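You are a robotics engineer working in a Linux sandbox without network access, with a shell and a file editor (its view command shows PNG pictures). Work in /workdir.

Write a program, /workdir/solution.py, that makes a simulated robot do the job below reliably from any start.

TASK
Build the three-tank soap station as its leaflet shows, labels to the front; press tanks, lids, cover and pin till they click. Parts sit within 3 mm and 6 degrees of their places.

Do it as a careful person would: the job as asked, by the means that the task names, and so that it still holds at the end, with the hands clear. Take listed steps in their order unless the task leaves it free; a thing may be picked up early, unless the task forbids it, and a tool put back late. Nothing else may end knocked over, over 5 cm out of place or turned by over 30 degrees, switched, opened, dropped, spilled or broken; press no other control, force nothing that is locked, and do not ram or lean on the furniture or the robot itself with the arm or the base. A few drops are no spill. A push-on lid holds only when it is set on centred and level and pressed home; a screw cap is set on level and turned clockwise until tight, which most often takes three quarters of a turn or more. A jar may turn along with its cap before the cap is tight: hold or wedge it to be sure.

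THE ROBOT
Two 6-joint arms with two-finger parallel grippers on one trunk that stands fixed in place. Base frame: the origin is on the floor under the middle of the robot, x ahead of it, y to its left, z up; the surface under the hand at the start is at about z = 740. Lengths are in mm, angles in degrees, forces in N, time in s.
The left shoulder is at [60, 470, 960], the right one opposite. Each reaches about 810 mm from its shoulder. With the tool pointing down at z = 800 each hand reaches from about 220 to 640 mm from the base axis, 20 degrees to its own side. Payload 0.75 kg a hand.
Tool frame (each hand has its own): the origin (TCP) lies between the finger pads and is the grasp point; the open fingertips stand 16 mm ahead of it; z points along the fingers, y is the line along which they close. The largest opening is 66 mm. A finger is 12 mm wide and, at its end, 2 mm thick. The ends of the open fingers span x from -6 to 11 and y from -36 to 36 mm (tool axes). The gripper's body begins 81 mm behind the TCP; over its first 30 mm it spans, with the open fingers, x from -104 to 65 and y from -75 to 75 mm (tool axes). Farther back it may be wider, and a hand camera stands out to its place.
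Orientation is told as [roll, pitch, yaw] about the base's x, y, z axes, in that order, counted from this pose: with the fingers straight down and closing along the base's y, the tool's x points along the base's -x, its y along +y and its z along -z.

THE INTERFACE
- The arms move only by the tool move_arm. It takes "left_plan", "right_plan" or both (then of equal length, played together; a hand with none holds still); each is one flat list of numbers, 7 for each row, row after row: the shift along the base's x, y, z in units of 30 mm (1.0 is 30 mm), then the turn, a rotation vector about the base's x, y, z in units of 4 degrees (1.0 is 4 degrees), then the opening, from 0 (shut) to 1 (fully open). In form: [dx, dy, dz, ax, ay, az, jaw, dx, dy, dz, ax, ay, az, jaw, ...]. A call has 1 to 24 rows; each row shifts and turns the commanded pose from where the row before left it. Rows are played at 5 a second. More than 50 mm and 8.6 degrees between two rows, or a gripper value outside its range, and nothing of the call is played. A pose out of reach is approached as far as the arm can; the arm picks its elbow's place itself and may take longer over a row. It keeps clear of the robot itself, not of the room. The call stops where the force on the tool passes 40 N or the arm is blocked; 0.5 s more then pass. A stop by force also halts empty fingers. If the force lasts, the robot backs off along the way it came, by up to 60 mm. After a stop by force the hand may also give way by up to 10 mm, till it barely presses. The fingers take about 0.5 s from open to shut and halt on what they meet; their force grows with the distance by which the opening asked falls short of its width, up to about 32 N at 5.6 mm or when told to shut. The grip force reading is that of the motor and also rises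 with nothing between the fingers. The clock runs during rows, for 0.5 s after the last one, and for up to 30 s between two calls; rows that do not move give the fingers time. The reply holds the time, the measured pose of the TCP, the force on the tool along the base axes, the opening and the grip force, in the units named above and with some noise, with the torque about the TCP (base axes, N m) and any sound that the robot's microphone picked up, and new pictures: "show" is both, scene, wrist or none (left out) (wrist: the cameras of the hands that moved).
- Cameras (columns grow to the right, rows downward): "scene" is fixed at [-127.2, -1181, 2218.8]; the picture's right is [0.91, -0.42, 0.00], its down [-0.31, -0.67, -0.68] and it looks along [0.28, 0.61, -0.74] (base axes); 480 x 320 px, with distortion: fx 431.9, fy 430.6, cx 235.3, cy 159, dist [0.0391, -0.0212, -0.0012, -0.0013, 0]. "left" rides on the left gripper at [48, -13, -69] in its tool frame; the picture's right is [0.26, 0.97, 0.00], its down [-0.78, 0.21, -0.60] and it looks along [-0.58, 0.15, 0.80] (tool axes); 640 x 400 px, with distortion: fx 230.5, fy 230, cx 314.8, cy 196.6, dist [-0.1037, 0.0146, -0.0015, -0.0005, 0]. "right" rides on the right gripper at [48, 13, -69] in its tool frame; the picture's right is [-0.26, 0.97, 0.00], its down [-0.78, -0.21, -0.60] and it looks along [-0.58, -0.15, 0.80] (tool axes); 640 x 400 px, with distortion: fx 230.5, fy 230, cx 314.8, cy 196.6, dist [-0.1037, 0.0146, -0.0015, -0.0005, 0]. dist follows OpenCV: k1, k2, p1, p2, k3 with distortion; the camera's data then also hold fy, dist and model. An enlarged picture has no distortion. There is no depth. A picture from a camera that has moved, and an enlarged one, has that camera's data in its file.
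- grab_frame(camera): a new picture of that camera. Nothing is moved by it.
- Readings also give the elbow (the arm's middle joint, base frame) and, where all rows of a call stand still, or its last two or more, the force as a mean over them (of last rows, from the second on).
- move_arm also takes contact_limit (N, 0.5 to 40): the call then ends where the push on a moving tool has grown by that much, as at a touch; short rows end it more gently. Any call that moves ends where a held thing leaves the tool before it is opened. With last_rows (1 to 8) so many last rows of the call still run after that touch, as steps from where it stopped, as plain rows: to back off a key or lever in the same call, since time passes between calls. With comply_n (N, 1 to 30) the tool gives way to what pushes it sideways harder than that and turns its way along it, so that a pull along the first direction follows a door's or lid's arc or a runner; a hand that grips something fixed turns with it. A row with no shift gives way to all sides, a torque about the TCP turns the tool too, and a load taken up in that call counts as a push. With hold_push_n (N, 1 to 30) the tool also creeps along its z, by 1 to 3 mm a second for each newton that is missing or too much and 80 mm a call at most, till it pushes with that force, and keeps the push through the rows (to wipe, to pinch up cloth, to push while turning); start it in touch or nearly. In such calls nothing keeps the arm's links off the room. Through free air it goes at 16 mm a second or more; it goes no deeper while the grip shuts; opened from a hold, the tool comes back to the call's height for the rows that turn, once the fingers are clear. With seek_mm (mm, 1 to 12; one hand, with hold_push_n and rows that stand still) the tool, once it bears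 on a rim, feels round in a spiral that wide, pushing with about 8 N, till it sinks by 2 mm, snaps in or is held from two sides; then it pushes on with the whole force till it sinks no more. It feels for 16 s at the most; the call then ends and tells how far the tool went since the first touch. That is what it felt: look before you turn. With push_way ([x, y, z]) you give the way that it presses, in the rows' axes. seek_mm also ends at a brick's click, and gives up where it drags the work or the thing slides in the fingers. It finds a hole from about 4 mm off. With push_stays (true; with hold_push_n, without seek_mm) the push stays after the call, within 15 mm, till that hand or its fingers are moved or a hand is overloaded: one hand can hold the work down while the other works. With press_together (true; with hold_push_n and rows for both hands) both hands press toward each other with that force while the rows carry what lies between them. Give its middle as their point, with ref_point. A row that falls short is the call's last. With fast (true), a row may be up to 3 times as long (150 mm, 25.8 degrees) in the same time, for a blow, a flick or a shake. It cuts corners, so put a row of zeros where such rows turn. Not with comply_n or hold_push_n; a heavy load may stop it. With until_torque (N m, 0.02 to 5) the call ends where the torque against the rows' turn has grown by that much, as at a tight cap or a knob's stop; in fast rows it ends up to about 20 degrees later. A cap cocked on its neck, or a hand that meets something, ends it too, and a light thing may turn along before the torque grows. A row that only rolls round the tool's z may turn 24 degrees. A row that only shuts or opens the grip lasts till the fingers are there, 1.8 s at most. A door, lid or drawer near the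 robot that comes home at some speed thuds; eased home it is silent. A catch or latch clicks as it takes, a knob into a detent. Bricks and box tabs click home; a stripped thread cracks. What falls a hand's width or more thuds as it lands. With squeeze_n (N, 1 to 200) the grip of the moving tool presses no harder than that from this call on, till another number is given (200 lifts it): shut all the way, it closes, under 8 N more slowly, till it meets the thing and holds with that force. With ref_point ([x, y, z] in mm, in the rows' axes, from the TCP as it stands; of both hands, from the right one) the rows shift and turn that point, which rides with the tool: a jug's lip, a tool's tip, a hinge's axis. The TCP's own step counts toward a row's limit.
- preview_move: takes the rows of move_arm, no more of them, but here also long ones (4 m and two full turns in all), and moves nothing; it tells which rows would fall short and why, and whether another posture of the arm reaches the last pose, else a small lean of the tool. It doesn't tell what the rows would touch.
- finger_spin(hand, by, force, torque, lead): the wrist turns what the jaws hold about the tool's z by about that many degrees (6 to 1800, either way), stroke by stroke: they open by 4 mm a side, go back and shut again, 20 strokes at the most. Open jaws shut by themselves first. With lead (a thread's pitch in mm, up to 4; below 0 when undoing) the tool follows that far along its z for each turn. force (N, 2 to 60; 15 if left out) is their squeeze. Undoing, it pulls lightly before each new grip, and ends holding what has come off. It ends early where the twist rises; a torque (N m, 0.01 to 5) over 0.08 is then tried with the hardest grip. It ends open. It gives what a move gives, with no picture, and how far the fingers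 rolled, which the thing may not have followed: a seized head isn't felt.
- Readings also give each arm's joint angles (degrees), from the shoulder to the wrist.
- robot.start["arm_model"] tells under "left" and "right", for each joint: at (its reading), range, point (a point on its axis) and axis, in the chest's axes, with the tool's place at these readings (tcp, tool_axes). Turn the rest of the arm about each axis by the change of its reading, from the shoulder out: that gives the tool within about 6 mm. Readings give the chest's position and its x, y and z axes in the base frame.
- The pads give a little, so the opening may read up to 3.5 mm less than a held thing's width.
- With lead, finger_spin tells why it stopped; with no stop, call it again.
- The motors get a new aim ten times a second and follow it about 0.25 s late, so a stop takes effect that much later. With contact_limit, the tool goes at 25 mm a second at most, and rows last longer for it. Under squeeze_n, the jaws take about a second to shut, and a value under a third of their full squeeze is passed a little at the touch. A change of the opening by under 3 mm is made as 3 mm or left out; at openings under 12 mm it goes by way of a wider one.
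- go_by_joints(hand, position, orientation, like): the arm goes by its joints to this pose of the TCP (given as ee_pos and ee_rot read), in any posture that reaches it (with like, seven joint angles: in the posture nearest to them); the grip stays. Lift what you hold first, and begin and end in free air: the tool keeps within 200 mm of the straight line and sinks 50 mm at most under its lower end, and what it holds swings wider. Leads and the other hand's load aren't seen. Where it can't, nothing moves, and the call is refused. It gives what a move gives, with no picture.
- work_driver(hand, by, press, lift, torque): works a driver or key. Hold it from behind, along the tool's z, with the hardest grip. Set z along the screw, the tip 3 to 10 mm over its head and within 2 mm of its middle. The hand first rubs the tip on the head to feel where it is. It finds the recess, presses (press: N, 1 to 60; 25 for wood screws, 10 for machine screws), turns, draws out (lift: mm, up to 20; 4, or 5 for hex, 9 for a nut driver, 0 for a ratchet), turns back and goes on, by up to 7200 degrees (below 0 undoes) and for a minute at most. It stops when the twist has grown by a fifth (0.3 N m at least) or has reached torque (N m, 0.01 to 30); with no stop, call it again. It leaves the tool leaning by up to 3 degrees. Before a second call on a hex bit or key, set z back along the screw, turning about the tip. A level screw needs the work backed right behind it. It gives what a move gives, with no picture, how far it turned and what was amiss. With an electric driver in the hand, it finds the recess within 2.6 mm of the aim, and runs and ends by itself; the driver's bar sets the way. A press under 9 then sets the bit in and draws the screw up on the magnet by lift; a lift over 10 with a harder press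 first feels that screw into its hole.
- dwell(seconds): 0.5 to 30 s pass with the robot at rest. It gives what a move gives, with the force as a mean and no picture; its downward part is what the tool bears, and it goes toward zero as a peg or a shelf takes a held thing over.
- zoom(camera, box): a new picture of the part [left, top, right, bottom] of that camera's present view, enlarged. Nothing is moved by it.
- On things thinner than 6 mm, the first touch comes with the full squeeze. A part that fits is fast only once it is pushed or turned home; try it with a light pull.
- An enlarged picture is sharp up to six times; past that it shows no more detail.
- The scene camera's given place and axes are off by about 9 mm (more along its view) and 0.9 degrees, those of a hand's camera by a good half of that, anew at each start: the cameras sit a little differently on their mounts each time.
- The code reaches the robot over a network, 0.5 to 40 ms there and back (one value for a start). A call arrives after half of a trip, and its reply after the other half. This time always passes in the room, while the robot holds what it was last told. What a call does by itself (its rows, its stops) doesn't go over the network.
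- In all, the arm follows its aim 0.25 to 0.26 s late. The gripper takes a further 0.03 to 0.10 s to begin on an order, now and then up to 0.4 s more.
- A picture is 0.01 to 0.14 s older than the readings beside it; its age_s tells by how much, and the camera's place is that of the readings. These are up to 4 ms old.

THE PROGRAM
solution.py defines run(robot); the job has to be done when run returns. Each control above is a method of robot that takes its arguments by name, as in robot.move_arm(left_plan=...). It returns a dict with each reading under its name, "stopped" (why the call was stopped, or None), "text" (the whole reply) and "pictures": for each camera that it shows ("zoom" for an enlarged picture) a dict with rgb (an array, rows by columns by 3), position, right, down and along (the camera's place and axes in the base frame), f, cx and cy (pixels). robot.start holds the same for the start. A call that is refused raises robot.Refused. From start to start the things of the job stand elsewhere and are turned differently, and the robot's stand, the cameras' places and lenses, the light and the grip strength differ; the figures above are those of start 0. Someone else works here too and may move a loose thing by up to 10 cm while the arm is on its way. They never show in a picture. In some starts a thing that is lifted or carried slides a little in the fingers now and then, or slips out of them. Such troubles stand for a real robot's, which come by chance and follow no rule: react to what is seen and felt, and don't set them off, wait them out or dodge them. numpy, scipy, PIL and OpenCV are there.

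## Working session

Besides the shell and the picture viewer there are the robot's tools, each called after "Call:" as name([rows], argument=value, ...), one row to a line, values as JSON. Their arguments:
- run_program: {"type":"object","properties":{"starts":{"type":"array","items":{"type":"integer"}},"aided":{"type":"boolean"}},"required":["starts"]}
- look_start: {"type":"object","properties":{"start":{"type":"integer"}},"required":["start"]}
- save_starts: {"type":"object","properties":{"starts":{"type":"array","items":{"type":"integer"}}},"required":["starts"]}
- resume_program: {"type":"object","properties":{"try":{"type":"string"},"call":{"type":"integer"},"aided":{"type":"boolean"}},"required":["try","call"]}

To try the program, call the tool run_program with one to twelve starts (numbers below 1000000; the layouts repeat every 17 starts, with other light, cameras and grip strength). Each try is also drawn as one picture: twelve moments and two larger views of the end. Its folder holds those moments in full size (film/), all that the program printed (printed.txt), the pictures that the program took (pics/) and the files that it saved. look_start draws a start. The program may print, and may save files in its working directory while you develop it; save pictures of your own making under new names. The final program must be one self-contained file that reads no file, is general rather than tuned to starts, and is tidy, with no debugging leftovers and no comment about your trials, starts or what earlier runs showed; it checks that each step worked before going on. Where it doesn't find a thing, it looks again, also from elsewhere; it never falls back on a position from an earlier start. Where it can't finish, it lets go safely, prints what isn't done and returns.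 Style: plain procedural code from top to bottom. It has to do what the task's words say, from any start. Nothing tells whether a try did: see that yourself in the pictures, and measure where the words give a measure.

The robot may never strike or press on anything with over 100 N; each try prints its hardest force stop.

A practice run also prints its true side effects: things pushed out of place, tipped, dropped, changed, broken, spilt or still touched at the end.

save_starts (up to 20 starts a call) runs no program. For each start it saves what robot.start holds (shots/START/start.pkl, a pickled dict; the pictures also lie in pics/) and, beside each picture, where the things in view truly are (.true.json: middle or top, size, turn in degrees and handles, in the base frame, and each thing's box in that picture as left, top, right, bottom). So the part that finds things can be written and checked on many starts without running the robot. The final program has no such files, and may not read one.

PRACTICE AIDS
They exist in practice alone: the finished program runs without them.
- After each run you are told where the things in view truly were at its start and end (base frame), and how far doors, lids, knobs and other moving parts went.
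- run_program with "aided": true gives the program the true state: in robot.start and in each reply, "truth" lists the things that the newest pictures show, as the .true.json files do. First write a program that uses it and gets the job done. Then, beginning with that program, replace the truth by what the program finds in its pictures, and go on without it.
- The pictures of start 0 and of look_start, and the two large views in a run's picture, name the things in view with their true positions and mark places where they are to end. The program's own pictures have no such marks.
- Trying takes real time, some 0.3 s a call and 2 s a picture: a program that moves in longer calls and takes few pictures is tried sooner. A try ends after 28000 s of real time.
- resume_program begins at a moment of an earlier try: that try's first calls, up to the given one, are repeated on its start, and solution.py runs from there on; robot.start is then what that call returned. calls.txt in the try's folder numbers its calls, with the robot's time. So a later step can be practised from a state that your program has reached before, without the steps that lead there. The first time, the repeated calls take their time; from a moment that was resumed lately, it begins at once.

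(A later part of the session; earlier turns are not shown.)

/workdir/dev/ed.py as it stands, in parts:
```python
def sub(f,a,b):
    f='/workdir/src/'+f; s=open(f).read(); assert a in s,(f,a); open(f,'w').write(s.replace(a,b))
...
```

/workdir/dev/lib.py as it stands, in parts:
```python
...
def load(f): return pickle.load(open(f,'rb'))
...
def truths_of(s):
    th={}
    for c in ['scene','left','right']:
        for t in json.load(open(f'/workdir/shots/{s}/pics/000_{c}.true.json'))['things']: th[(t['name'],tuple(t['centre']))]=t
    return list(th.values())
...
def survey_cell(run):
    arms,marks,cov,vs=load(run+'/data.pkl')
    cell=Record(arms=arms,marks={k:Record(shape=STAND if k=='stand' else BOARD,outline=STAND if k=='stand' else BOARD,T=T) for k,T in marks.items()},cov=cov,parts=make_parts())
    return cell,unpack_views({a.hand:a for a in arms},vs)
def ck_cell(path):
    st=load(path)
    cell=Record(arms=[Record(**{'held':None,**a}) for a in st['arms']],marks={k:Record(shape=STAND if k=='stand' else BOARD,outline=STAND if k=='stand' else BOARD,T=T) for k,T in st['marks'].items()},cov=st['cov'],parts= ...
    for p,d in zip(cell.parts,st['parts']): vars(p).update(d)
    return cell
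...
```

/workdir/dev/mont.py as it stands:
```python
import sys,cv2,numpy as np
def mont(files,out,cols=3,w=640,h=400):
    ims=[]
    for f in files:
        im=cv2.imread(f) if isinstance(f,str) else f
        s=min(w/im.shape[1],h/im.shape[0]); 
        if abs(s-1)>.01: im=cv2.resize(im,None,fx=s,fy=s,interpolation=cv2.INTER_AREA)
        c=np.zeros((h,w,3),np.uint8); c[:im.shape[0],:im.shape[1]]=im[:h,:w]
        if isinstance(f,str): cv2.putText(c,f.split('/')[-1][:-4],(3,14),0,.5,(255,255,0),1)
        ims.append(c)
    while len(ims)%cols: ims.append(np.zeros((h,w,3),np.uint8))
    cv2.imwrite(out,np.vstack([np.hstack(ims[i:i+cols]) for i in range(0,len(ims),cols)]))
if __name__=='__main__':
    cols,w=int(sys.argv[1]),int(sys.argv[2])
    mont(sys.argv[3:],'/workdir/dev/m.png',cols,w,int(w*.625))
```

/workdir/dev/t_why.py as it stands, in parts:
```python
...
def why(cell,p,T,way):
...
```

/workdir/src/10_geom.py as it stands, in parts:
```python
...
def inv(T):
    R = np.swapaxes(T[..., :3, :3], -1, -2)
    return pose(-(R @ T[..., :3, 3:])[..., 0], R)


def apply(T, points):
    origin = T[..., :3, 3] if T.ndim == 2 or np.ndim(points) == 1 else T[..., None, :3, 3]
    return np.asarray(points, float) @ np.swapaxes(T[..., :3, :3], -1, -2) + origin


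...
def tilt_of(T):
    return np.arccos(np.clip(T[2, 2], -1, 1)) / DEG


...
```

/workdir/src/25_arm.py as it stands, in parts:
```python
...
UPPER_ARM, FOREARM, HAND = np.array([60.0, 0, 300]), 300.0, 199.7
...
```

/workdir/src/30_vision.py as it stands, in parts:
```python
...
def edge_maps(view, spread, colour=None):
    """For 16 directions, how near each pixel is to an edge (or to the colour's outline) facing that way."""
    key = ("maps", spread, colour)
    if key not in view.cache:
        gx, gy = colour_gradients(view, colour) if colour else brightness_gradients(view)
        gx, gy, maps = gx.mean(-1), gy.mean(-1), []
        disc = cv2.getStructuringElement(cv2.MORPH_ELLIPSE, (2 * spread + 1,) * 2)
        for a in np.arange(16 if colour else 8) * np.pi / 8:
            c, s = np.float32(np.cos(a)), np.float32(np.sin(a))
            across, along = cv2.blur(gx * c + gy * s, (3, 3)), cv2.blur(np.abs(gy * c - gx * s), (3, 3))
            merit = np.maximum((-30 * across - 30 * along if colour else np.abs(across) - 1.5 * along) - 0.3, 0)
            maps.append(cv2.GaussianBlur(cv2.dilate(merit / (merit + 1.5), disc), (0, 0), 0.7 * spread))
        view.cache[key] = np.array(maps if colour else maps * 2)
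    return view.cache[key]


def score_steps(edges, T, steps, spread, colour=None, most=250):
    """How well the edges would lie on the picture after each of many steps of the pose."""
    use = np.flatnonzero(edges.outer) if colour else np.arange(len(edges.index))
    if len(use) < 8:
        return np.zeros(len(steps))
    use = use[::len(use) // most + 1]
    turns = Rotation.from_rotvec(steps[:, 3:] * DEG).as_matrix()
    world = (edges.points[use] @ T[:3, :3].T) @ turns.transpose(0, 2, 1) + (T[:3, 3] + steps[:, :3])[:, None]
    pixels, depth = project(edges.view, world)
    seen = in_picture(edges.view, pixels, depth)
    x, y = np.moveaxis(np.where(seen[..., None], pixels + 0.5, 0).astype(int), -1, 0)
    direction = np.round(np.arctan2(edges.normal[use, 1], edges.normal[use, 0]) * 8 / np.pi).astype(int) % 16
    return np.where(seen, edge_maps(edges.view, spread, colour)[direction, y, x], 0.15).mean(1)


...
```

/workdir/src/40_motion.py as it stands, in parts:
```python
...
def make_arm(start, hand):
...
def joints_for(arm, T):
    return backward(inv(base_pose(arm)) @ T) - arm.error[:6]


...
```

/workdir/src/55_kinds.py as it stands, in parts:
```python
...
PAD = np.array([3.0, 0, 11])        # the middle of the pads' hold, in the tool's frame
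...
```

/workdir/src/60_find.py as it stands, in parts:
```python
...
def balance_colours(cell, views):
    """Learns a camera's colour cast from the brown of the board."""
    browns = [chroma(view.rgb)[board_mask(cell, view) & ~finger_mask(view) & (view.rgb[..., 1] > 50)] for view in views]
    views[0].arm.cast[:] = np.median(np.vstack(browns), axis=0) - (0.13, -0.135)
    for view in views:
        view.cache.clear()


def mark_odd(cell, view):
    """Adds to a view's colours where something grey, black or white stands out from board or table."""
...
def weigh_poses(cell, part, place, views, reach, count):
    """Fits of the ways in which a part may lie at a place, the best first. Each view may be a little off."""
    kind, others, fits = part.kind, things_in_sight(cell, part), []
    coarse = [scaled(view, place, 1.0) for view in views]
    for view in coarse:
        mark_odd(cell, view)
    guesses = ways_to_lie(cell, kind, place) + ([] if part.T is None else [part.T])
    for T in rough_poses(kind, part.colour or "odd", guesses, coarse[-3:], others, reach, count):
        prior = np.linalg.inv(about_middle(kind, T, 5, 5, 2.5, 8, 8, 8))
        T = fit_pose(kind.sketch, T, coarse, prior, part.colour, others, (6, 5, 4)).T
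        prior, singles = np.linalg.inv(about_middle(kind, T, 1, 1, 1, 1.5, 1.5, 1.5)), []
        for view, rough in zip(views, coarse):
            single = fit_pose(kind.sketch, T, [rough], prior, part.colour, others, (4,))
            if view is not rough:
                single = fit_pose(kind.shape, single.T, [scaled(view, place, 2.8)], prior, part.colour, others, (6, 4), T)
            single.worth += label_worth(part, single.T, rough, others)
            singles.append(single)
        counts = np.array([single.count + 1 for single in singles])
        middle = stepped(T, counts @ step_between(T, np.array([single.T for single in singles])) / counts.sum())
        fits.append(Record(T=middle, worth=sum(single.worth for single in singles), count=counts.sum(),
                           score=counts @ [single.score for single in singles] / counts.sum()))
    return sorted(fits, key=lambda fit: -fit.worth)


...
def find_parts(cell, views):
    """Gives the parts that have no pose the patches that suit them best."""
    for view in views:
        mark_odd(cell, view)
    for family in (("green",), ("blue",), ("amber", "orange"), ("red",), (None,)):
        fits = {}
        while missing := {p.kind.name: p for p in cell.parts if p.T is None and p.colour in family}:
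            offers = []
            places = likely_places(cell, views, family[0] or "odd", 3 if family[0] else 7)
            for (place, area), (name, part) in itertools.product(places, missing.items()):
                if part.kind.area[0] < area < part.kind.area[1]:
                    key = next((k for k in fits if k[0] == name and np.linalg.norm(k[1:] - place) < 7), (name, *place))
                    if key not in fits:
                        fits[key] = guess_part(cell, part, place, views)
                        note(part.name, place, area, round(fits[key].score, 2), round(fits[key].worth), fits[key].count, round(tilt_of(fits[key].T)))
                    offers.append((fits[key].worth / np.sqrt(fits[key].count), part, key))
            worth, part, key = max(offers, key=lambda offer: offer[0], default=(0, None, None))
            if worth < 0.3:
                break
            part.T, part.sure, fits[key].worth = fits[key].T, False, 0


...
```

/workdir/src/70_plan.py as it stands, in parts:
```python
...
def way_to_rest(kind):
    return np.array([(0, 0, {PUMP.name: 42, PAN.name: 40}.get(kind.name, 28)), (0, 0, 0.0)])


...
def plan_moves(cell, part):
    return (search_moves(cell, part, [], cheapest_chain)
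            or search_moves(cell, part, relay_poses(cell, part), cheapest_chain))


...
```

```bash
cd /workdir && cat dev/lib.py dev/t_find.py dev/t_plan.py dev/ed.py; ls runs | tail -30; du -sh runs; df -h /workdir | tail -1
```

```text
import glob,pickle,sys,os,json,time
for _f in sorted(glob.glob('/workdir/src/*.py')): exec(compile(open(_f).read(),_f,'exec'),globals())
sys.path.insert(0,'/workdir/dev')
from mont import mont
np.set_printoptions(precision=2,suppress=True,linewidth=170)
def load(f): return pickle.load(open(f,'rb'))
def draw(view,items,scale=1,others=(),gamma=1):
    im=cv2.resize(view.rgb[:,:,::-1],None,fx=scale,fy=scale,interpolation=cv2.INTER_CUBIC).copy()
    if gamma!=1: im=(255*(im/255.)**gamma).astype(np.uint8)
    for shape,T in items:
        e=visible_edges(shape,T,view,others)
        for p,o in zip(e.pixels,e.outer):
            cv2.circle(im,tuple(np.round(((p+.5)*scale-.5)*16).astype(int)),16,(255,0,255) if o else (255,255,0),-1,cv2.LINE_AA,4)
    return im
def fit_model(fn,P,free,obs,spacing=2,reaches=(12,8,5,4,3),colour=None,prior=None,verbose=True):
    """obs: list of dict(T=pose, views=[...], others=[], prior=6x6, colour); refines P[free] and the poses."""
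    P=dict(P); P0=dict(P)
    for o in obs: o.setdefault('T0',o['T'])
    for reach in reaches:
        shape=make_shape(fn(Record(**P)),spacing)
        D=[]
        for k in free:
            Q=dict(P); Q[k]+=.01
            c=(np.vstack([p.points for p in fn(Record(**Q))])-shape.corners)/.01
            s=shape.source; D.append(c[s[:,0].astype(int)]*(1-s[:,2:])+c[s[:,1].astype(int)]*s[:,2:])
        D=np.array(D).reshape(len(free),len(shape.points),3); dp=np.zeros(len(free)); n=len(free)
        sets=[]
        for i,o in enumerate(obs):
            for v in o['views']:
                off=getattr(v,'off',np.eye(4))
                e=visible_edges(shape,o['T']@off,v,o.get('others',()))
                if len(e.index)>3:
                    e.offsets,e.merits=edge_candidates(e,reach+1,o.get('colour',colour)); sets.append((i,e,off))
        for sigma in np.array([.6,.45,.3,.25,.25])*reach:
            N=n+6*len(obs); H=np.zeros((N,N)); g=np.zeros(N); tot=np.zeros((len(obs),2))
            for i,e,off in sets:
                T=obs[i]['T']; w=apply(T@off,e.points+np.einsum('k,kni->ni',dp,D[:,e.index]))
                miss,wt=match_edges(e,w,sigma); Jp=pixel_slopes(e,w,T[:3,3])
                J=np.c_[np.einsum('kni,ni->nk',D[:,e.index],Jp[:,:3]@(T@off)[:3,:3]),Jp]; ix=np.r_[np.arange(n),n+6*i+np.arange(6)]
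                H[np.ix_(ix,ix)]+=J.T@(J*wt[:,None]); g[ix]+=J.T@(wt*miss); tot[i]+=wt.sum(),len(wt)
            for i,o in enumerate(obs):
                pr=o.get('prior',information(10,10,10,5,5,5)); ix=n+6*i+np.arange(6)
                H[np.ix_(ix,ix)]+=pr; g[ix]+=pr@step_between(o['T'],o['T0'])
            H[np.arange(n),np.arange(n)]+=.5; g[:n]+=.5*(np.array([P0[k]-P[k] for k in free])-dp)
            x=np.linalg.solve(H,g); dp+=x[:n]
            for i,o in enumerate(obs): o['T']=stepped(o['T'],x[n+6*i:][:6])
        for k,d in zip(free,dp): P[k]+=d
    sd=np.sqrt(np.diag(np.linalg.inv(H)))
    if verbose: print(', '.join('%s=%.2f%s'%(k,P[k],'?' if s>.3 else '') for k,s in zip(free,sd))); print('scores',tot[:,0]/np.maximum(tot[:,1],1))
    return P,make_shape(fn(Record(**P)),spacing)
def note(*a): print(*a)
def unpack(run):
    arms,marks,S,truths,data=load(run+'/data.pkl'); A={a.hand:a for a in arms}; out=[]
    for name,t,vs in data:
        out.append((name,t,[Record(rgb=cv2.imdecode(v.jpg,1),K=v.K,size=v.size,arm=A[v.hand],joints=v.joints,cast=getattr(A[v.hand],'cast',{'left':(.05,-.1),'right':(.01,-.13)}[v.hand]),T=camera_pose(A[v.hand],v.joints),cache={}) for v in vs]))
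    return marks,S,truths,out
def truths_of(s):
    th={}
    for c in ['scene','left','right']:
        for t in json.load(open(f'/workdir/shots/{s}/pics/000_{c}.true.json'))['things']: th[(t['name'],tuple(t['centre']))]=t
    return list(th.values())
def truth_pose(kind,t):
    r=min(kind.rests,key=lambda r:abs(tilt_of(r)-t['tilt'])) if t['tilt']>45 else np.eye(4)
    R=turn(EZ,t['yaw']+90)@r[:3,:3]
    T=pose(np.array(t['centre'])-R@kind.shape.centre,R); low=apply(T,kind.shape.corners)[:,2].min()
    return shifted(T,[0,0,(t['foot_top_z'][0] if t['tilt']<45 or kind is PLATE else 750 if t['centre'][2]>752 else 740)-low])
def fake_cell(s):
    st=load(f'/workdir/shots/{s}/start.pkl'); th=truths_of(s); S=pose(np.array([t for t in th if t['name']=='tank stand'][0]['centre'])-[0,0,100])
    cell=Record(arms=[make_arm(st,h) for h in('left','right')],marks=dict(stand=Record(shape=STAND,T=S),board=Record(shape=BOARD,T=S)),parts=make_parts())
    for a in cell.arms: a.joints=a.parked
    for p in cell.parts:
        c=[t for t in th if t['name']==('pump unit' if p.kind is PUMP else p.name)]
        if c: th.remove(c[0]); p.T=truth_pose(p.kind,c[0])
    return cell
def unpack_views(A,vs):
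    return [Record(rgb=cv2.imdecode(v.jpg,1),K=v.K,size=v.size,arm=A[v.hand],joints=v.joints,cast=A[v.hand].cast,fingers=finger_blockers(inv(stepped(A[v.hand].camera,A[v.hand].error[12:])),v.width),T=camera_pose(A[v.hand],v.joints),cache={}) for v in vs]
def survey_cell(run):
    arms,marks,cov,vs=load(run+'/data.pkl')
    cell=Record(arms=arms,marks={k:Record(shape=STAND if k=='stand' else BOARD,outline=STAND if k=='stand' else BOARD,T=T) for k,T in marks.items()},cov=cov,parts=make_parts())
    return cell,unpack_views({a.hand:a for a in arms},vs)
def ck_cell(path):
    st=load(path)
    cell=Record(arms=[Record(**{'held':None,**a}) for a in st['arms']],marks={k:Record(shape=STAND if k=='stand' else BOARD,outline=STAND if k=='stand' else BOARD,T=T) for k,T in st['marks'].items()},cov=st['cov'],parts=make_parts(),heard='')
    for p,d in zip(cell.parts,st['parts']): vars(p).update(d)
    return cell
def pic_view(cell,f,hand=None,width=None):
    j=json.load(open(f[:-4]+'.json')); j['rgb']=cv2.imread(f)[:,:,::-1].copy()
    best=None
    for a in cell.arms:
        if hand and a.hand!=hand: continue
        T=shifted(camera_of(j)@inv(a.camera),-a.shoulder); a.joints=backward(T)
        if width is not None: a.width=width
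        return arm_view(a,j)
def ck_views(ck):
    """the pictures taken from the posture in which a checkpoint was made"""
    cell=ck_cell(ck); out=[]
    for a in cell.arms:
        q=a.joints.copy(); C=pose(a.shoulder)@forward(q)[0]@a.camera
        for f in sorted(glob.glob(os.path.dirname(ck)+'/pics/*.json')):
            j=json.load(open(f))
            if 'position' in j and np.linalg.norm(np.array(j['position'])-C[:3,3])<1.0 and np.abs(a.joints-a.parked).max()>10: out.append(pic_view(cell,f[:-5]+'.png',a.hand))
    return cell,out
exec(open('/workdir/dev/lib.py').read())
args=sys.argv[1:]; verbose='-v' in args; show='-s' in args
if not verbose: note=lambda *a:None
for run in [a for a in args if a[0]!='-']:
    s=int(run.split('start')[1].strip('/'))%17; cell,views=survey_cell(run); t=time.time(); find_parts(cell,views); t=time.time()-t
    th=truths_of(s); off=cell.marks['stand'].T[:3,3]-(np.array([x for x in th if x['name']=='tank stand'][0]['centre'])-[0,0,100]); out=[]
    for p in cell.parts:
        if p.T is None: out.append(p.name+' MISSING'); continue
        c=apply(p.T,p.shape.centre)-off; cs=[x for x in th if x['name']==('pump unit' if p.kind is PUMP else p.name)]
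        if not cs: out.append(p.name+' notruth'); continue
        x=min(cs,key=lambda x:np.linalg.norm(x['centre']-c)); d=np.linalg.norm(x['centre']-c); dt=tilt_of(p.T)-x['tilt']
        dy=(np.arctan2(p.T[1,0],p.T[0,0])/DEG-x['yaw']-90+180/len(p.kind.turns))%(360/len(p.kind.turns))-180/len(p.kind.turns) if x['tilt']<45 and p.kind is not PUMP else 0
        if d>4 or abs(dt)>7 or abs(dy)>7: out.append('%s d%.0f tilt %.0f/%d yaw%.0f'%(p.name,d,tilt_of(p.T),x['tilt'],dy))
    print(run,'%.0fs'%t,'; '.join(out),flush=True)
    pickle.dump([p.T for p in cell.parts],open(run+'/poses.pkl','wb'))
    if show: mont([draw(v,[(p.kind.sketch,p.T) for p in cell.parts if p.T is not None],gamma=.7) for v in views],'dev/m.png',3,640,400)
exec(open('/workdir/dev/lib.py').read())
def d(m):
    T=m.end@m.grip; return '%s%d/%d'%(m.arm.hand[0].upper(),m.width,np.arccos(np.clip(-T[2,2],-1,1))/DEG+.5)
for s in map(int,sys.argv[1:]):
    cell=fake_cell(s); out=[]; t0=time.time()
    for kind in (PAN,PUMP,PLATE,TANK,LID,COVER,PIN):
      while todo:=[p for p in cell.parts if p.kind is kind and not p.done and p.T is not None]:
        p=min(todo,key=lambda p:p.failures)
        t=time.time(); m=plan_moves(cell,p)
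        if m is None:
            p.failures+=1
            if p.failures==1: continue
            sh=plan_slide(cell,p)
            if sh is not None and p.failures<6: p.T=shifted(p.T,sh); out.append("[slide %s]"%sh.round()); continue
            c=plan_clearing(cell,p)
            if c and p.failures<6: c[0].T=c[1].end; out.append('[clear %s %s]'%(c[0].name,d(c[1]))); continue
        out.append(p.name.split()[-1]+p.name[0]*(kind in(TANK,LID,PLATE))+('*' if tilt_of(p.T)>45 else '')+':'+('NONE' if m is None else '>'.join(map(d,m)))+('(%.0fs)'%(time.time()-t) if time.time()-t>12 else ''))
        p.T=seat_of(cell,p); p.done=p.fitted=True
    print(s,' '.join(out),'%.0fs'%(time.time()-t0),flush=True)
def sub(f,a,b):
    f='/workdir/src/'+f; s=open(f).read(); assert a in s,(f,a); open(f,'w').write(s.replace(a,b))
def func(f,name,text):
    import re
    f='/workdir/src/'+f; s=open(f).read(); a=s.index('def '+name+'('); m=re.search(r'\n\n\n',s[a:]); b=a+m.start() if m else len(s.rstrip('\n'))
    open(f,'w').write(s[:a]+text.strip('\n')+s[b:] if text else s[:a-3]+s[b:])
002_start1
003_start1
004_start1
005_start1
006_start2
007_start11
008_start7
009_start1
009_start11
009_start8
010_start1
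011_start1
012_start11
012_start3
013_start3
014_start1
014_start3
014_start4
014_start9
015_start0
015_start8
016_start0
017_start0
018_start0
019_start0
020_start1
020_start16
020_start3
020_start4
906M	runs
/dev/vda        252G  2.5G   79G   4% /
```

```bash
cd /workdir && cat > /tmp/e.py <<'E'
exec(open('/workdir/dev/ed.py').read())
sub('30_vision.py','''            maps.append(cv2.GaussianBlur(cv2.dilate(merit / (merit + 1.5), disc), (0, 0), 0.7 * spread))
        view.cache[key] = np.array(maps if colour else maps * 2)
''','''            near = cv2.GaussianBlur(cv2.dilate(merit / (merit + 1.5), disc), (0, 0), 0.7 * spread)
            maps.append(np.uint8(255 * near + 0.5))
        view.cache[key] = np.array(maps)
''')
sub('30_vision.py','''    direction = np.round(np.arctan2(edges.normal[use, 1], edges.normal[use, 0]) * 8 / np.pi).astype(int) % 16
    return np.where(seen, edge_maps(edges.view, spread, colour)[direction, y, x], 0.15).mean(1)
''','''    maps = edge_maps(edges.view, spread, colour)
    direction = np.round(np.arctan2(edges.normal[use, 1], edges.normal[use, 0]) * 8 / np.pi).astype(int) % len(maps)
    return np.where(seen, maps[direction, y, x] / 255, 0.15).mean(1)
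''')
sub('30_vision.py','"""For 16 directions, how near each pixel is to an edge (or to the colour\'s outline) facing that way."""','"""For each direction, how near each pixel is to an edge (or to the colour\'s outline) facing that way."""')
sub('60_find.py','''    for view in views:
        mark_odd(cell, view)
    for family in (("green",), ("blue",), ("amber", "orange"), ("red",), (None,)):
        fits = {}
''','''    for family in (("green",), ("blue",), ("amber", "orange"), ("red",), (None,)):
        fits = {}
        for view in views:
            view.cache.clear()
            if family[0] is None:
                mark_odd(cell, view)
''')
sub('60_find.py','''    for view in coarse:
        mark_odd(cell, view)
''','''    for view in coarse if part.colour is None else ():
        mark_odd(cell, view)
''')
E
python3 /tmp/e.py; export OMP_NUM_THREADS=1 OPENBLAS_NUM_THREADS=1; cat > /tmp/mem.py <<'E'
import resource
sys_argv=None
exec(open('/workdir/dev/lib.py').read())
note=lambda *a:None
print('import',resource.getrusage(0).ru_maxrss/1e3)
cell,views=survey_cell('runs/014_start3'); print('loaded',resource.getrusage(0).ru_maxrss/1e3)
t=time.time(); find_parts(cell,views); print('find',resource.getrusage(0).ru_maxrss/1e3,time.time()-t)
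del views
for p in cell.parts[:5]:
    t=time.time(); m=plan_moves(cell,p); print(p.name,m and len(m),resource.getrusage(0).ru_maxrss/1e3,time.time()-t)
E
python3 /tmp/mem.py; free -m
```

```text
import 119.172
loaded 124.024
find 316.46 32.659528970718384
drip pan 2 316.46 0.9348738193511963
lotion pump 2 316.46 4.007594347000122
soap pump 1 316.46 1.2785332202911377
gel pump 1 316.46 1.084385633468628
orange push plate 1 316.46 0.3402271270751953
               total        used        free      shared  buff/cache   available
Mem:            3984         323        3534          13         346        3661
Swap:              0           0           0
```

```bash
cd /workdir && cat dev/t_why.py dev/t_top.py; ls runs/020_start*/ ; for s in 1 4 16; do echo == $s; grep "SLIDE\|AFTER\|slid\|inspect" runs/020_start$s/log.txt; done
```

```text
exec(open('/workdir/dev/lib.py').read())
import collections
def why(cell,p,T,way):
    names=['room','leaflet','cloth']+[n for n in cell.marks]+[q.name for q in cell.parts if q is not p and q.T is not None]
    for arm in cell.arms:
        tools=(T@p.kind.turns[:2])[:,None]@p.kind.grips.T; c=posture_cost(arm,tools,way); rows=[]
        for s,g in np.argwhere(np.isfinite(c)):
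            q=joints_for(arm,passes(tools[s,g],way)); cl=[arm_clearance(arm,q,[o],jaw_for(p.kind.grips.width[g])).min() for o in obstacles_of(cell,p)]
            G=p.kind.grips.T[g]
            rows.append((min(cl),'%.1f %s w%d tilt%d seat%d at%s'%(min(cl),names[np.argmin(cl)],p.kind.grips.width[g],180-tilt_of(tools[s,g]),180-tilt_of(G),apply(G,PAD).round())))
        print(' ',arm.hand,len(rows),' | '.join(r for _,r in sorted(rows)[::-1][:N]))
N=7
for a in sys.argv[1:]:
    s,i,*done=map(int,a.split(','))
    cell=fake_cell(s)
    for p in cell.parts[:i]+[cell.parts[k] for k in done]: p.T=seat_of(cell,p)
    p=cell.parts[i]; print(s,p.name,p.T[:3,3]-cell.marks['stand'].T[:3,3],p.T[:3,2]); why(cell,p,p.T,way_to_rest(p.kind))
exec(open('/workdir/dev/lib.py').read())
ims=[]
for s in map(int,sys.argv[1:]):
    cell=fake_cell(s); im=np.full((420,900,3),230,np.uint8); S=cell.marks['stand'].T
    for sh,T,c in [(BOARD,S,(120,140,160)),(HOLDERS,S,(60,150,200)),(STAND,S,(200,200,200))]+[(p.shape,p.T,dict(green=(0,160,0),blue=(200,90,0),orange=(0,120,255),amber=(0,150,230),red=(0,0,220)).get(p.colour,(60,60,60))) for p in cell.parts if p.T is not None]:
        for so in sh.solids[:1] if sh is BOARD else sh.solids:
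            w=apply(T,so.points)-S[:3,3]; h=cv2.convexHull(np.c_[450-w[:,1],180-w[:,0]].round().astype(np.int32)); cv2.fillConvexPoly(im,h,c); cv2.polylines(im,[h],True,(0,0,0))
    cv2.putText(im,'%d %s'%(s,S[:2,3]),(5,22),0,.8,(0,0,0),2); ims.append(im)
mont(ims,'dev/m.png',2,900,420)
runs/020_start1/:
calls.txt
ck_0039.pkl
ck_0064.pkl
film
film.png
log.txt
pics
printed.txt
solution.py

runs/020_start16/:
calls.txt
ck_0042.pkl
ck_0068.pkl
film
film.png
log.txt
pics
printed.txt
solution.py

runs/020_start3/:
calls.txt
film
film.png
log.txt
pics
printed.txt
solution.py

runs/020_start4/:
calls.txt
ck_0039.pkl
ck_0066.pkl
film
film.png
log.txt
pics
printed.txt
solution.py
== 1
45 inspect lock pin 2 0.5 74 14 81
45 SLIDE lock pin inf None [ 292.5 -365.6  747.9]
54 slid [-0.4  0.3 -1.3 -0.1  0.2  0.6] [ 4.3  2.7 -2.9]
61 inspect lock pin 2 0.18 -3 -35 90
64 inspect lock pin 3 0.18 -1 -47 96
    slide(cell,p,sh); a=apply(p.T,p.shape.centre); inspect(cell,p); note('AFTER',apply(p.T,p.shape.centre)-a,tilt_of(p.T),easiest_grip(cell,p,p.T))
  File "solution.py", line 1513, in inspect
== 4
45 inspect green push plate 2 0.42 136 28 90
45 SLIDE green push plate inf [ 0. 45.  0.] [474.5  32.7 760. ]
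56 slid [-1.8  3.4 -9.   0.4  0.7 -0.1] [ 6.2 -6.7 -2.1]
63 inspect green push plate 2 0.11 -32 -49 8
66 inspect green push plate 3 0.04 -72 -88 42
    slide(cell,p,sh); a=apply(p.T,p.shape.centre); inspect(cell,p); note('AFTER',apply(p.T,p.shape.centre)-a,tilt_of(p.T),easiest_grip(cell,p,p.T))
  File "solution.py", line 1513, in inspect
== 16
48 inspect blue push plate 2 0.47 113 51 90
48 SLIDE blue push plate inf [-39.   22.5   0. ] [680.9 173.4 749.9]
58 slid [ -2.8  -0.9 -12.5   0.2   0.6  -0.1] [ 9.5 -5.1 -1.2]
66 inspect blue push plate 2 0.16 -15 -17 85
68 inspect blue push plate 3 0.15 -26 -35 72
    slide(cell,p,sh); a=apply(p.T,p.shape.centre); inspect(cell,p); note('AFTER',apply(p.T,p.shape.centre)-a,tilt_of(p.T),easiest_grip(cell,p,p.T))
  File "solution.py", line 1513, in inspect
```

```bash
cd /workdir && export OMP_NUM_THREADS=1 OPENBLAS_NUM_THREADS=1; python3 dev/t_top.py 1 3 4 16 2 12; cp dev/m.png /tmp/top.png; cat > /tmp/w.py <<'E'
exec(open('/workdir/dev/t_why.py').read().split('N=7')[0]); N=8
for ck,name in (('runs/020_start1/ck_0039.pkl','lock pin'),('runs/020_start4/ck_0039.pkl','green push plate'),('runs/020_start16/ck_0042.pkl','blue push plate'),('runs/020_start16/ck_0042.pkl','lock pin')):
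    cell=ck_cell(ck); p=[q for q in cell.parts if q.name==name][0]
    print(ck,name,apply(inv(cell.marks['board'].T)@p.T,p.shape.centre),p.T[:3,:3].T); why(cell,p,p.T,way_to_rest(p.kind))
E
python3 /tmp/w.py
```

```text
runs/020_start1/ck_0039.pkl lock pin [-197.74 -314.34   -2.33] [[ 0.35  0.02 -0.94]
 [ 0.83  0.47  0.32]
 [ 0.44 -0.88  0.14]]
  left 0 
  right 338 -0.9 room w26 tilt35 seat50 at[ 4.  0. 21.] | -0.9 room w26 tilt35 seat50 at[-4.  0. 21.] | -1.1 room w26 tilt44 seat40 at[-4.  0. 21.] | -1.1 room w26 tilt44 seat40 at[ 4.  0. 21.] | -1.3 room w36 tilt22 seat90 at[-1.  0. 18.] | -1.3 room w36 tilt22 seat90 at[ 1.  0. 18.] | -1.8 board w36 tilt13 seat90 at[-1.  0. 18.] | -1.8 board w36 tilt13 seat90 at[ 1.  0. 18.]
runs/020_start4/ck_0039.pkl green push plate [-23.48 185.04   9.82] [[ 0.03  0.01  1.  ]
 [ 0.57 -0.82 -0.  ]
 [ 0.82  0.57 -0.03]]
  left 42 -1.6 board w36 tilt9 seat90 at[-5. 12. 18.] | -2.1 board w36 tilt9 seat90 at[ -5. -12.  18.] | -2.2 board w36 tilt19 seat90 at[ -5. -12.  18.] | -2.2 board w36 tilt19 seat90 at[ -5. -12.  18.] | -2.2 board w36 tilt19 seat90 at[-5.  0. 18.] | -2.3 board w36 tilt9 seat90 at[-5.  0. 18.] | -2.3 board w36 tilt19 seat90 at[-5.  0. 18.] | -2.5 board w36 tilt19 seat90 at[-5. 12. 18.]
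  right 72 -8.0 stand w44 tilt38 seat130 at[-8.  0. 29.] | -8.5 stand w44 tilt38 seat130 at[-5.  0. 22.] | -8.6 stand w44 tilt38 seat130 at[-3.  0. 30.] | -8.6 stand w44 tilt58 seat150 at[ 7.  0. 32.] | -8.7 stand w44 tilt48 seat140 at[ 7.  0. 32.] | -8.7 board w44 tilt48 seat140 at[-5.  0. 22.] | -8.8 board w44 tilt58 seat150 at[-3.  0. 30.] | -9.0 board w44 tilt48 seat140 at[-3.  0. 30.]
runs/020_start16/ck_0042.pkl blue push plate [184.1  228.65  -0.78] [[ 0.02  0.01 -1.  ]
 [-0.16  0.99  0.  ]
 [ 0.99  0.16  0.03]]
  left 0 
  right 0 
runs/020_start16/ck_0042.pkl lock pin [-202.61 -190.03   -3.51] [[ 0.01 -0.16 -0.99]
 [-1.    0.03 -0.02]
 [ 0.04  0.99 -0.16]]
  left 0 
  right 608 -1.5 room w36 tilt9 seat90 at[-1.  0. 18.] | -1.5 room w36 tilt9 seat90 at[ 1.  0. 18.] | -1.5 room w36 tilt9 seat90 at[ 1.  0. 18.] | -1.5 room w36 tilt9 seat90 at[-1.  0. 18.] | -1.9 board w26 tilt11 seat109 at[-4.  0. 21.] | -1.9 board w26 tilt11 seat109 at[ 4.  0. 21.] | -1.9 board w26 tilt11 seat109 at[-4.  0. 21.] | -1.9 board w26 tilt11 seat109 at[ 4.  0. 21.]
```

View /tmp/top.png

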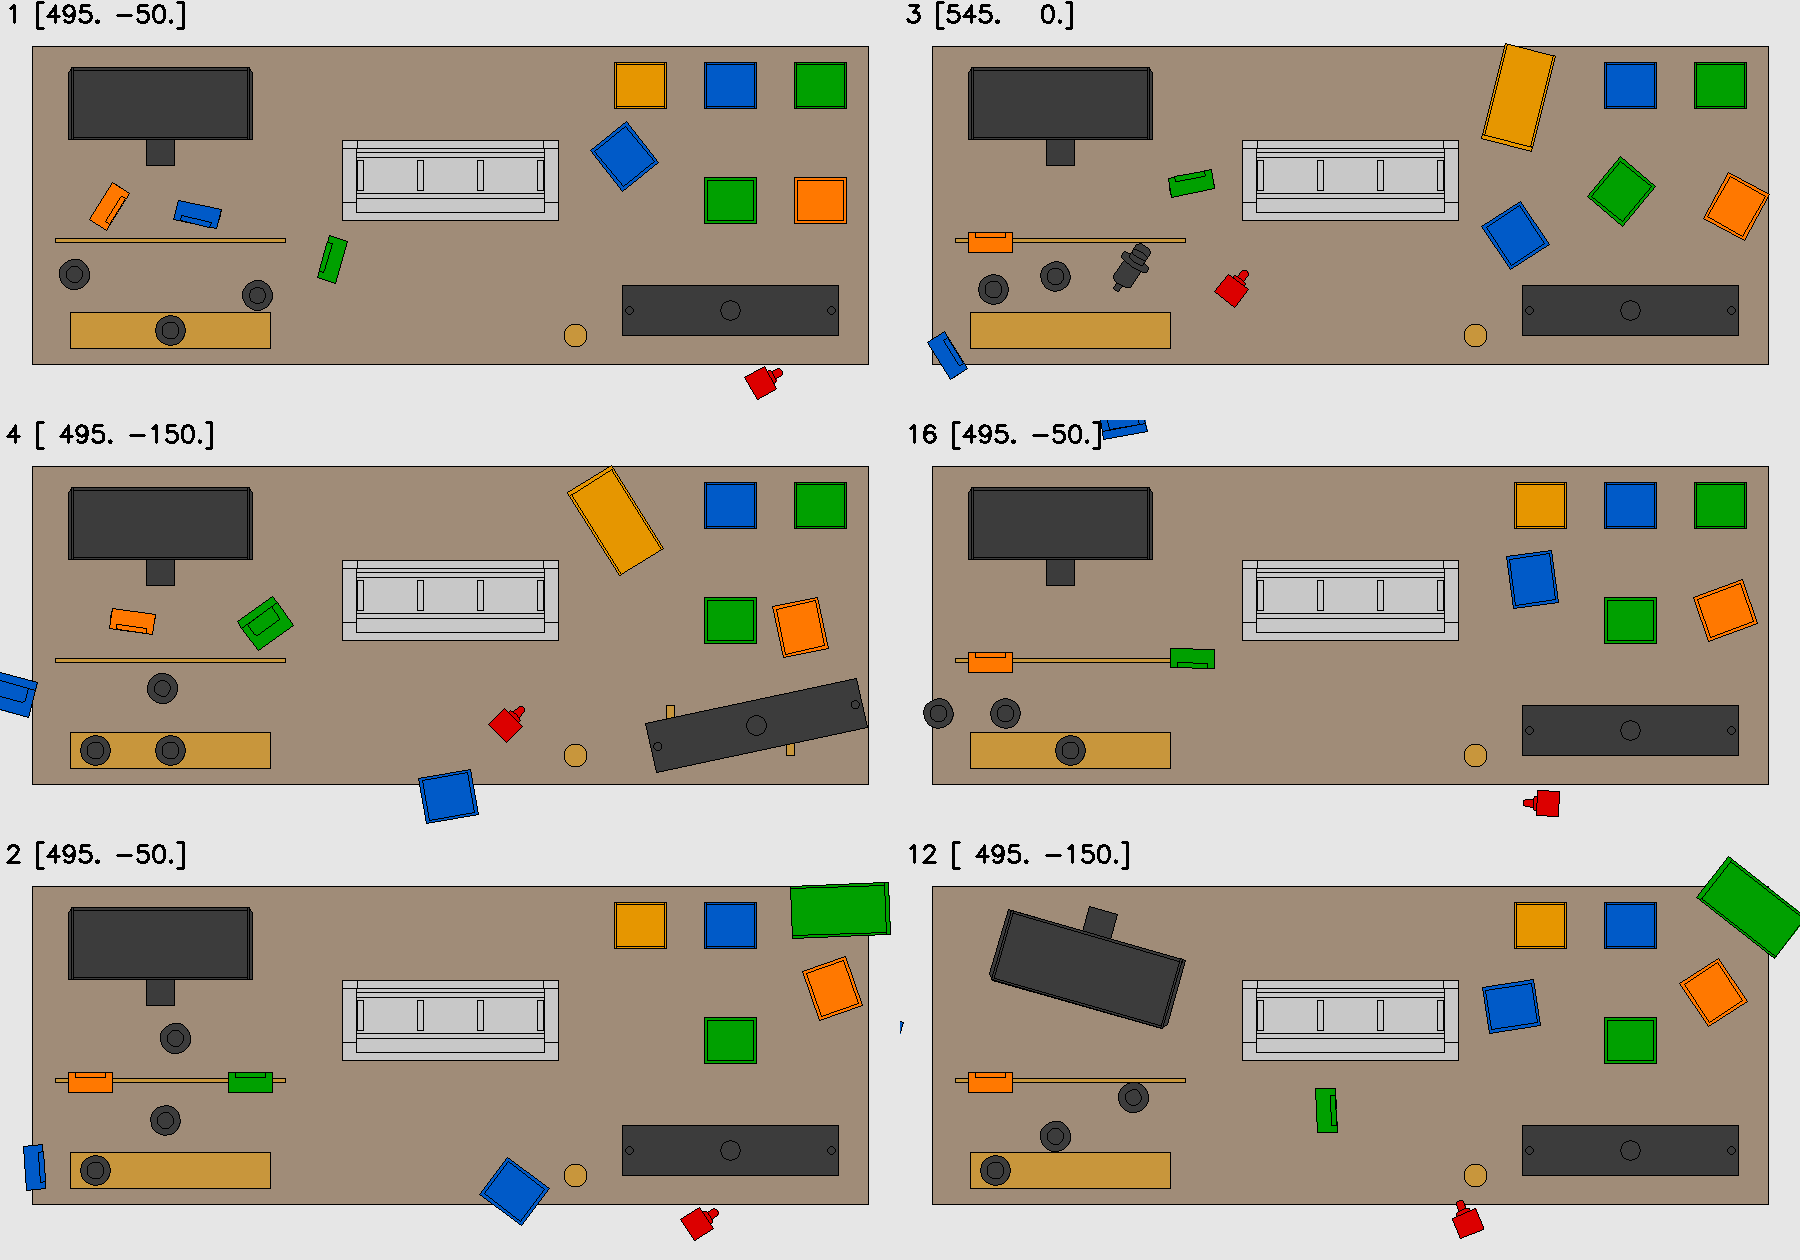

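```bash
cd /workdir && export OMP_NUM_THREADS=1 OPENBLAS_NUM_THREADS=1; cat > /tmp/w.py <<'E'
exec(open('/workdir/dev/lib.py').read())
cell=ck_cell('runs/020_start16/ck_0042.pkl'); p=[q for q in cell.parts if q.name=='blue push plate'][0]
print([t for t in truths_of(16) if t['name']=='blue push plate'])
for arm in cell.arms:
    print(arm.shoulder, arm.error)
    tools=p.T@p.kind.grips.T
    w=tools[:,:3,3]-HAND*tools[:,:3,2]; d=np.linalg.norm(w-arm.shoulder,axis=1)
    for i in np.argsort(d)[:400]:
        if w[i,2]>785 and d[i]<640: print(p.kind.grips.width[i],apply(p.kind.grips.T[i],PAD).round(),d[i].round(),w[i,2].round(),joints_for(arm,tools[i]).round(),round(180-tilt_of(tools[i])))
for s in range(17):
    st=load(f'shots/{s}/start.pkl'); print(s,make_arm(st,'left').shoulder,end='; ')
print(st['arm_model']['left']['range'])
E
python3 /tmp/w.py | head -70
```

```text
[{'name': 'blue push plate', 'centre': [678.0, 178.0, 750.0], 'size': [44.0, 20.0, 36.0], 'yaw': -80.0, 'tilt': 90, 'foot_top_z': [740.0, 759.0]}]
[ 60. 470. 960.] [ 0.76 -0.26 -0.21 -4.37 -0.79  2.59 -0.27  3.08 -1.63 -0.26  0.22  0.23  3.5   1.05 -2.68  0.19 -0.24 -0.36]
44.0 [-5.  0. 22.] 556.0 824.0 [ -38.   70.   58.  106.   46. -127.] 71
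44.0 [-5.  0. 22.] 556.0 818.0 [-39.  71.  58. 107.  46.  52.] 71
44.0 [-5.  0. 22.] 558.0 852.0 [-38.  68.  56.  89.  40.  68.] 61
44.0 [-5.  0. 22.] 559.0 858.0 [ -37.   67.   56.   88.   40. -110.] 61
44.0 [-5.  0. 22.] 560.0 789.0 [ -39.   75.   56.  118.   53. -137.] 81
44.0 [-8.  0. 29.] 560.0 827.0 [ -38.   71.   56.  105.   45. -125.] 71
44.0 [-8.  0. 29.] 560.0 822.0 [-38.  71.  56. 106.  45.  54.] 71
44.0 [-3.  0. 30.] 562.0 822.0 [ -38.   72.   55.  105.   45. -125.] 71
44.0 [-3.  0. 30.] 562.0 817.0 [-38.  72.  55. 106.  45.  54.] 71
44.0 [-8.  0. 29.] 562.0 856.0 [-37.  68.  54.  88.  40.  71.] 61
44.0 [-8.  0. 29.] 563.0 792.0 [ -39.   75.   54.  118.   53. -136.] 81
44.0 [-8.  0. 29.] 563.0 861.0 [ -37.   68.   54.   87.   40. -108.] 61
44.0 [-4.  0. 33.] 564.0 823.0 [ -38.   72.   54.  105.   45. -124.] 71
44.0 [-4.  0. 33.] 564.0 818.0 [-38.  72.  54. 105.  45.  55.] 71
44.0 [-3.  0. 30.] 564.0 851.0 [-37.  69.  53.  88.  40.  71.] 61
44.0 [-8.  0. 29.] 564.0 786.0 [-39.  76.  53. 118.  53.  44.] 81
44.0 [-3.  0. 30.] 565.0 856.0 [ -37.   69.   53.   87.   40. -108.] 61
44.0 [-3.  0. 30.] 565.0 787.0 [ -39.   76.   53.  118.   52. -136.] 81
44.0 [ 7.  0. 32.] 566.0 812.0 [ -38.   74.   53.  105.   45. -125.] 71
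44.0 [ 0.  0. 35.] 566.0 820.0 [ -37.   73.   53.  104.   44. -124.] 71
44.0 [-4.  0. 33.] 566.0 852.0 [-37.  69.  52.  87.  40.  72.] 61
44.0 [ 7.  0. 32.] 566.0 807.0 [-38.  74.  53. 106.  45.  54.] 71
44.0 [ 0.  0. 35.] 566.0 814.0 [-38.  73.  52. 105.  45.  55.] 71
44.0 [-4.  0. 33.] 567.0 857.0 [ -37.   69.   52.   86.   40. -107.] 61
44.0 [-5.  0. 22.] 567.0 883.0 [-36.  67.  52.  67.  39.  90.] 51
44.0 [-4.  0. 33.] 567.0 788.0 [ -38.   76.   52.  117.   52. -135.] 81
44.0 [ 7.  0. 32.] 568.0 841.0 [-37.  71.  52.  88.  40.  71.] 61
44.0 [ 0.  0. 35.] 568.0 848.0 [-37.  70.  51.  87.  40.  72.] 61
44.0 [ 7.  0. 32.] 569.0 846.0 [ -37.   71.   51.   87.   40. -108.] 61
44.0 [-5.  0. 22.] 569.0 888.0 [-36.  67.  51.  66.  39. -88.] 51
44.0 [ 0.  0. 35.] 569.0 853.0 [ -36.   70.   51.   86.   40. -106.] 61
44.0 [-8.  0. 29.] 572.0 886.0 [-36.  67.  49.  65.  40.  93.] 51
44.0 [-3.  0. 30.] 573.0 881.0 [-36.  68.  48.  65.  39.  93.] 51
44.0 [-8.  0. 29.] 574.0 891.0 [-35.  68.  48.  64.  40. -86.] 51
44.0 [-4.  0. 33.] 575.0 883.0 [-35.  69.  47.  64.  40.  94.] 51
44.0 [-3.  0. 30.] 575.0 886.0 [-35.  68.  47.  64.  40. -86.] 51
44.0 [ 7.  0. 32.] 576.0 872.0 [-35.  70.  47.  65.  39.  93.] 51
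44.0 [ 0.  0. 35.] 577.0 879.0 [-35.  70.  46.  64.  40.  94.] 51
44.0 [-4.  0. 33.] 577.0 887.0 [-35.  69.  46.  63.  40. -84.] 51
44.0 [ 7.  0. 32.] 578.0 876.0 [-35.  70.  45.  64.  40. -85.] 51
44.0 [ 0.  0. 35.] 579.0 883.0 [-35.  70.  45.  63.  40. -84.] 51
44.0 [-5.  0. 22.] 582.0 910.0 [-34.  68.  42.  45.  45. 112.] 41
44.0 [-5.  0. 22.] 585.0 914.0 [-34.  69.  40.  44.  46. -67.] 41
44.0 [-8.  0. 29.] 587.0 913.0 [-34.  70.  39.  43.  47. 114.] 41
44.0 [-3.  0. 30.] 588.0 908.0 [-34.  71.  38.  43.  47. 114.] 41
44.0 [-8.  0. 29.] 590.0 917.0 [-34.  71.  36.  42.  48. -64.] 41
44.0 [-4.  0. 33.] 590.0 910.0 [-34.  72.  36.  43.  47. 115.] 41
44.0 [ 7.  0. 32.] 591.0 898.0 [-34.  73.  36.  43.  47. 115.] 41
44.0 [-3.  0. 30.] 591.0 912.0 [-34.  72.  35.  42.  48. -64.] 41
44.0 [ 0.  0. 35.] 592.0 906.0 [-34.  73.  34.  42.  48. 116.] 41
44.0 [-4.  0. 33.] 594.0 913.0 [-33.  73.  33.  41.  49. -63.] 41
44.0 [ 7.  0. 32.] 594.0 902.0 [-33.  74.  33.  42.  48. -64.] 41
44.0 [ 0.  0. 35.] 595.0 910.0 [-33.  74.  31.  41.  49. -62.] 41
44.0 [-5.  0. 22.] 603.0 932.0 [-33.  77.  20.  28.  62. 129.] 31
36.0 [-5. 12. 18.] 605.0 863.0 [-11.  87.  14. -57.  68.  88.] 60
36.0 [-5. 12. 18.] 605.0 857.0 [-11.  87.  14. -57.  68. -91.] 60
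44.0 [-5.  0. 22.] 606.0 936.0 [-32.  81.  12.  27.  65. -48.] 31
36.0 [-5. 12. 18.] 607.0 888.0 [ -13.   85.   12.  -45.   69. -100.] 50
36.0 [-5. 12. 18.] 607.0 830.0 [-10.  91.  12. -68.  69.  95.] 70
44.0 [-8.  0. 29.] 608.0 936.0 [-32.  81.  12.  27.  65. 132.] 31
36.0 [-5. 12. 18.] 608.0 892.0 [-13.  85.  12. -44.  69.  79.] 50
36.0 [-5. 12. 18.] 608.0 824.0 [-10.  92.  12. -68.  69. -85.] 70
44.0 [-3.  0. 30.] 609.0 931.0 [-32.  81.  12.  27.  65. 132.] 31
36.0 [-5.  0. 18.] 609.0 857.0 [-12.  88.  12. -56.  68. -93.] 60
36.0 [-5.  0. 18.] 609.0 863.0 [-13.  88.  12. -56.  68.  86.] 60
36.0 [-5.  0. 18.] 611.0 830.0 [-11.  91.  12. -68.  68.  94.] 70
44.0 [-4.  0. 33.] 611.0 932.0 [-32.  81.  12.  27.  65. 132.] 31
44.0 [ 7.  0. 32.] 611.0 921.0 [-32.  82.  12.  27.  64. 131.] 31Exception ignored on flushing sys.stdout:
BrokenPipeError: [Errno 32] Broken pipe
```

```bash
cd /workdir && export OMP_NUM_THREADS=1 OPENBLAS_NUM_THREADS=1; cat > /tmp/w.py <<'E'
exec(open('/workdir/dev/lib.py').read())
for s in range(17):
    st=load(f'shots/{s}/start.pkl'); print(s,make_arm(st,'left').shoulder,end='; ')
print(st['arm_model']['left']['range'],st['arm_model']['right']['range'])
E
python3 /tmp/w.py
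```

```text
0 [ 60. 470. 960.]; 1 [ 60. 470. 960.]; 2 [ 60. 470. 960.]; 3 [ 60. 470. 960.]; 4 [ 60. 470. 960.]; 5 [ 60. 470. 960.]; 6 [ 60. 470. 960.]; 7 [ 60. 470. 960.]; 8 [ 60. 470. 960.]; 9 [ 60. 470. 960.]; 10 [ 60. 470. 960.]; 11 [ 60. 470. 960.]; 12 [ 60. 470. 960.]; 13 [ 60. 470. 960.]; 14 [ 60. 470. 960.]; 15 [ 60. 470. 960.]; 16 [ 60. 470. 960.]; [[-175.0, 175.0], [-104.0, 70.0], [0.0, 0.0], [2.0, 178.0], [-175.0, 175.0], [-105.0, 126.0], [-175.0, 175.0]] [[-175.0, 175.0], [-104.0, 70.0], [0.0, 0.0], [2.0, 178.0], [-175.0, 175.0], [-105.0, 126.0], [-175.0, 175.0]]
```

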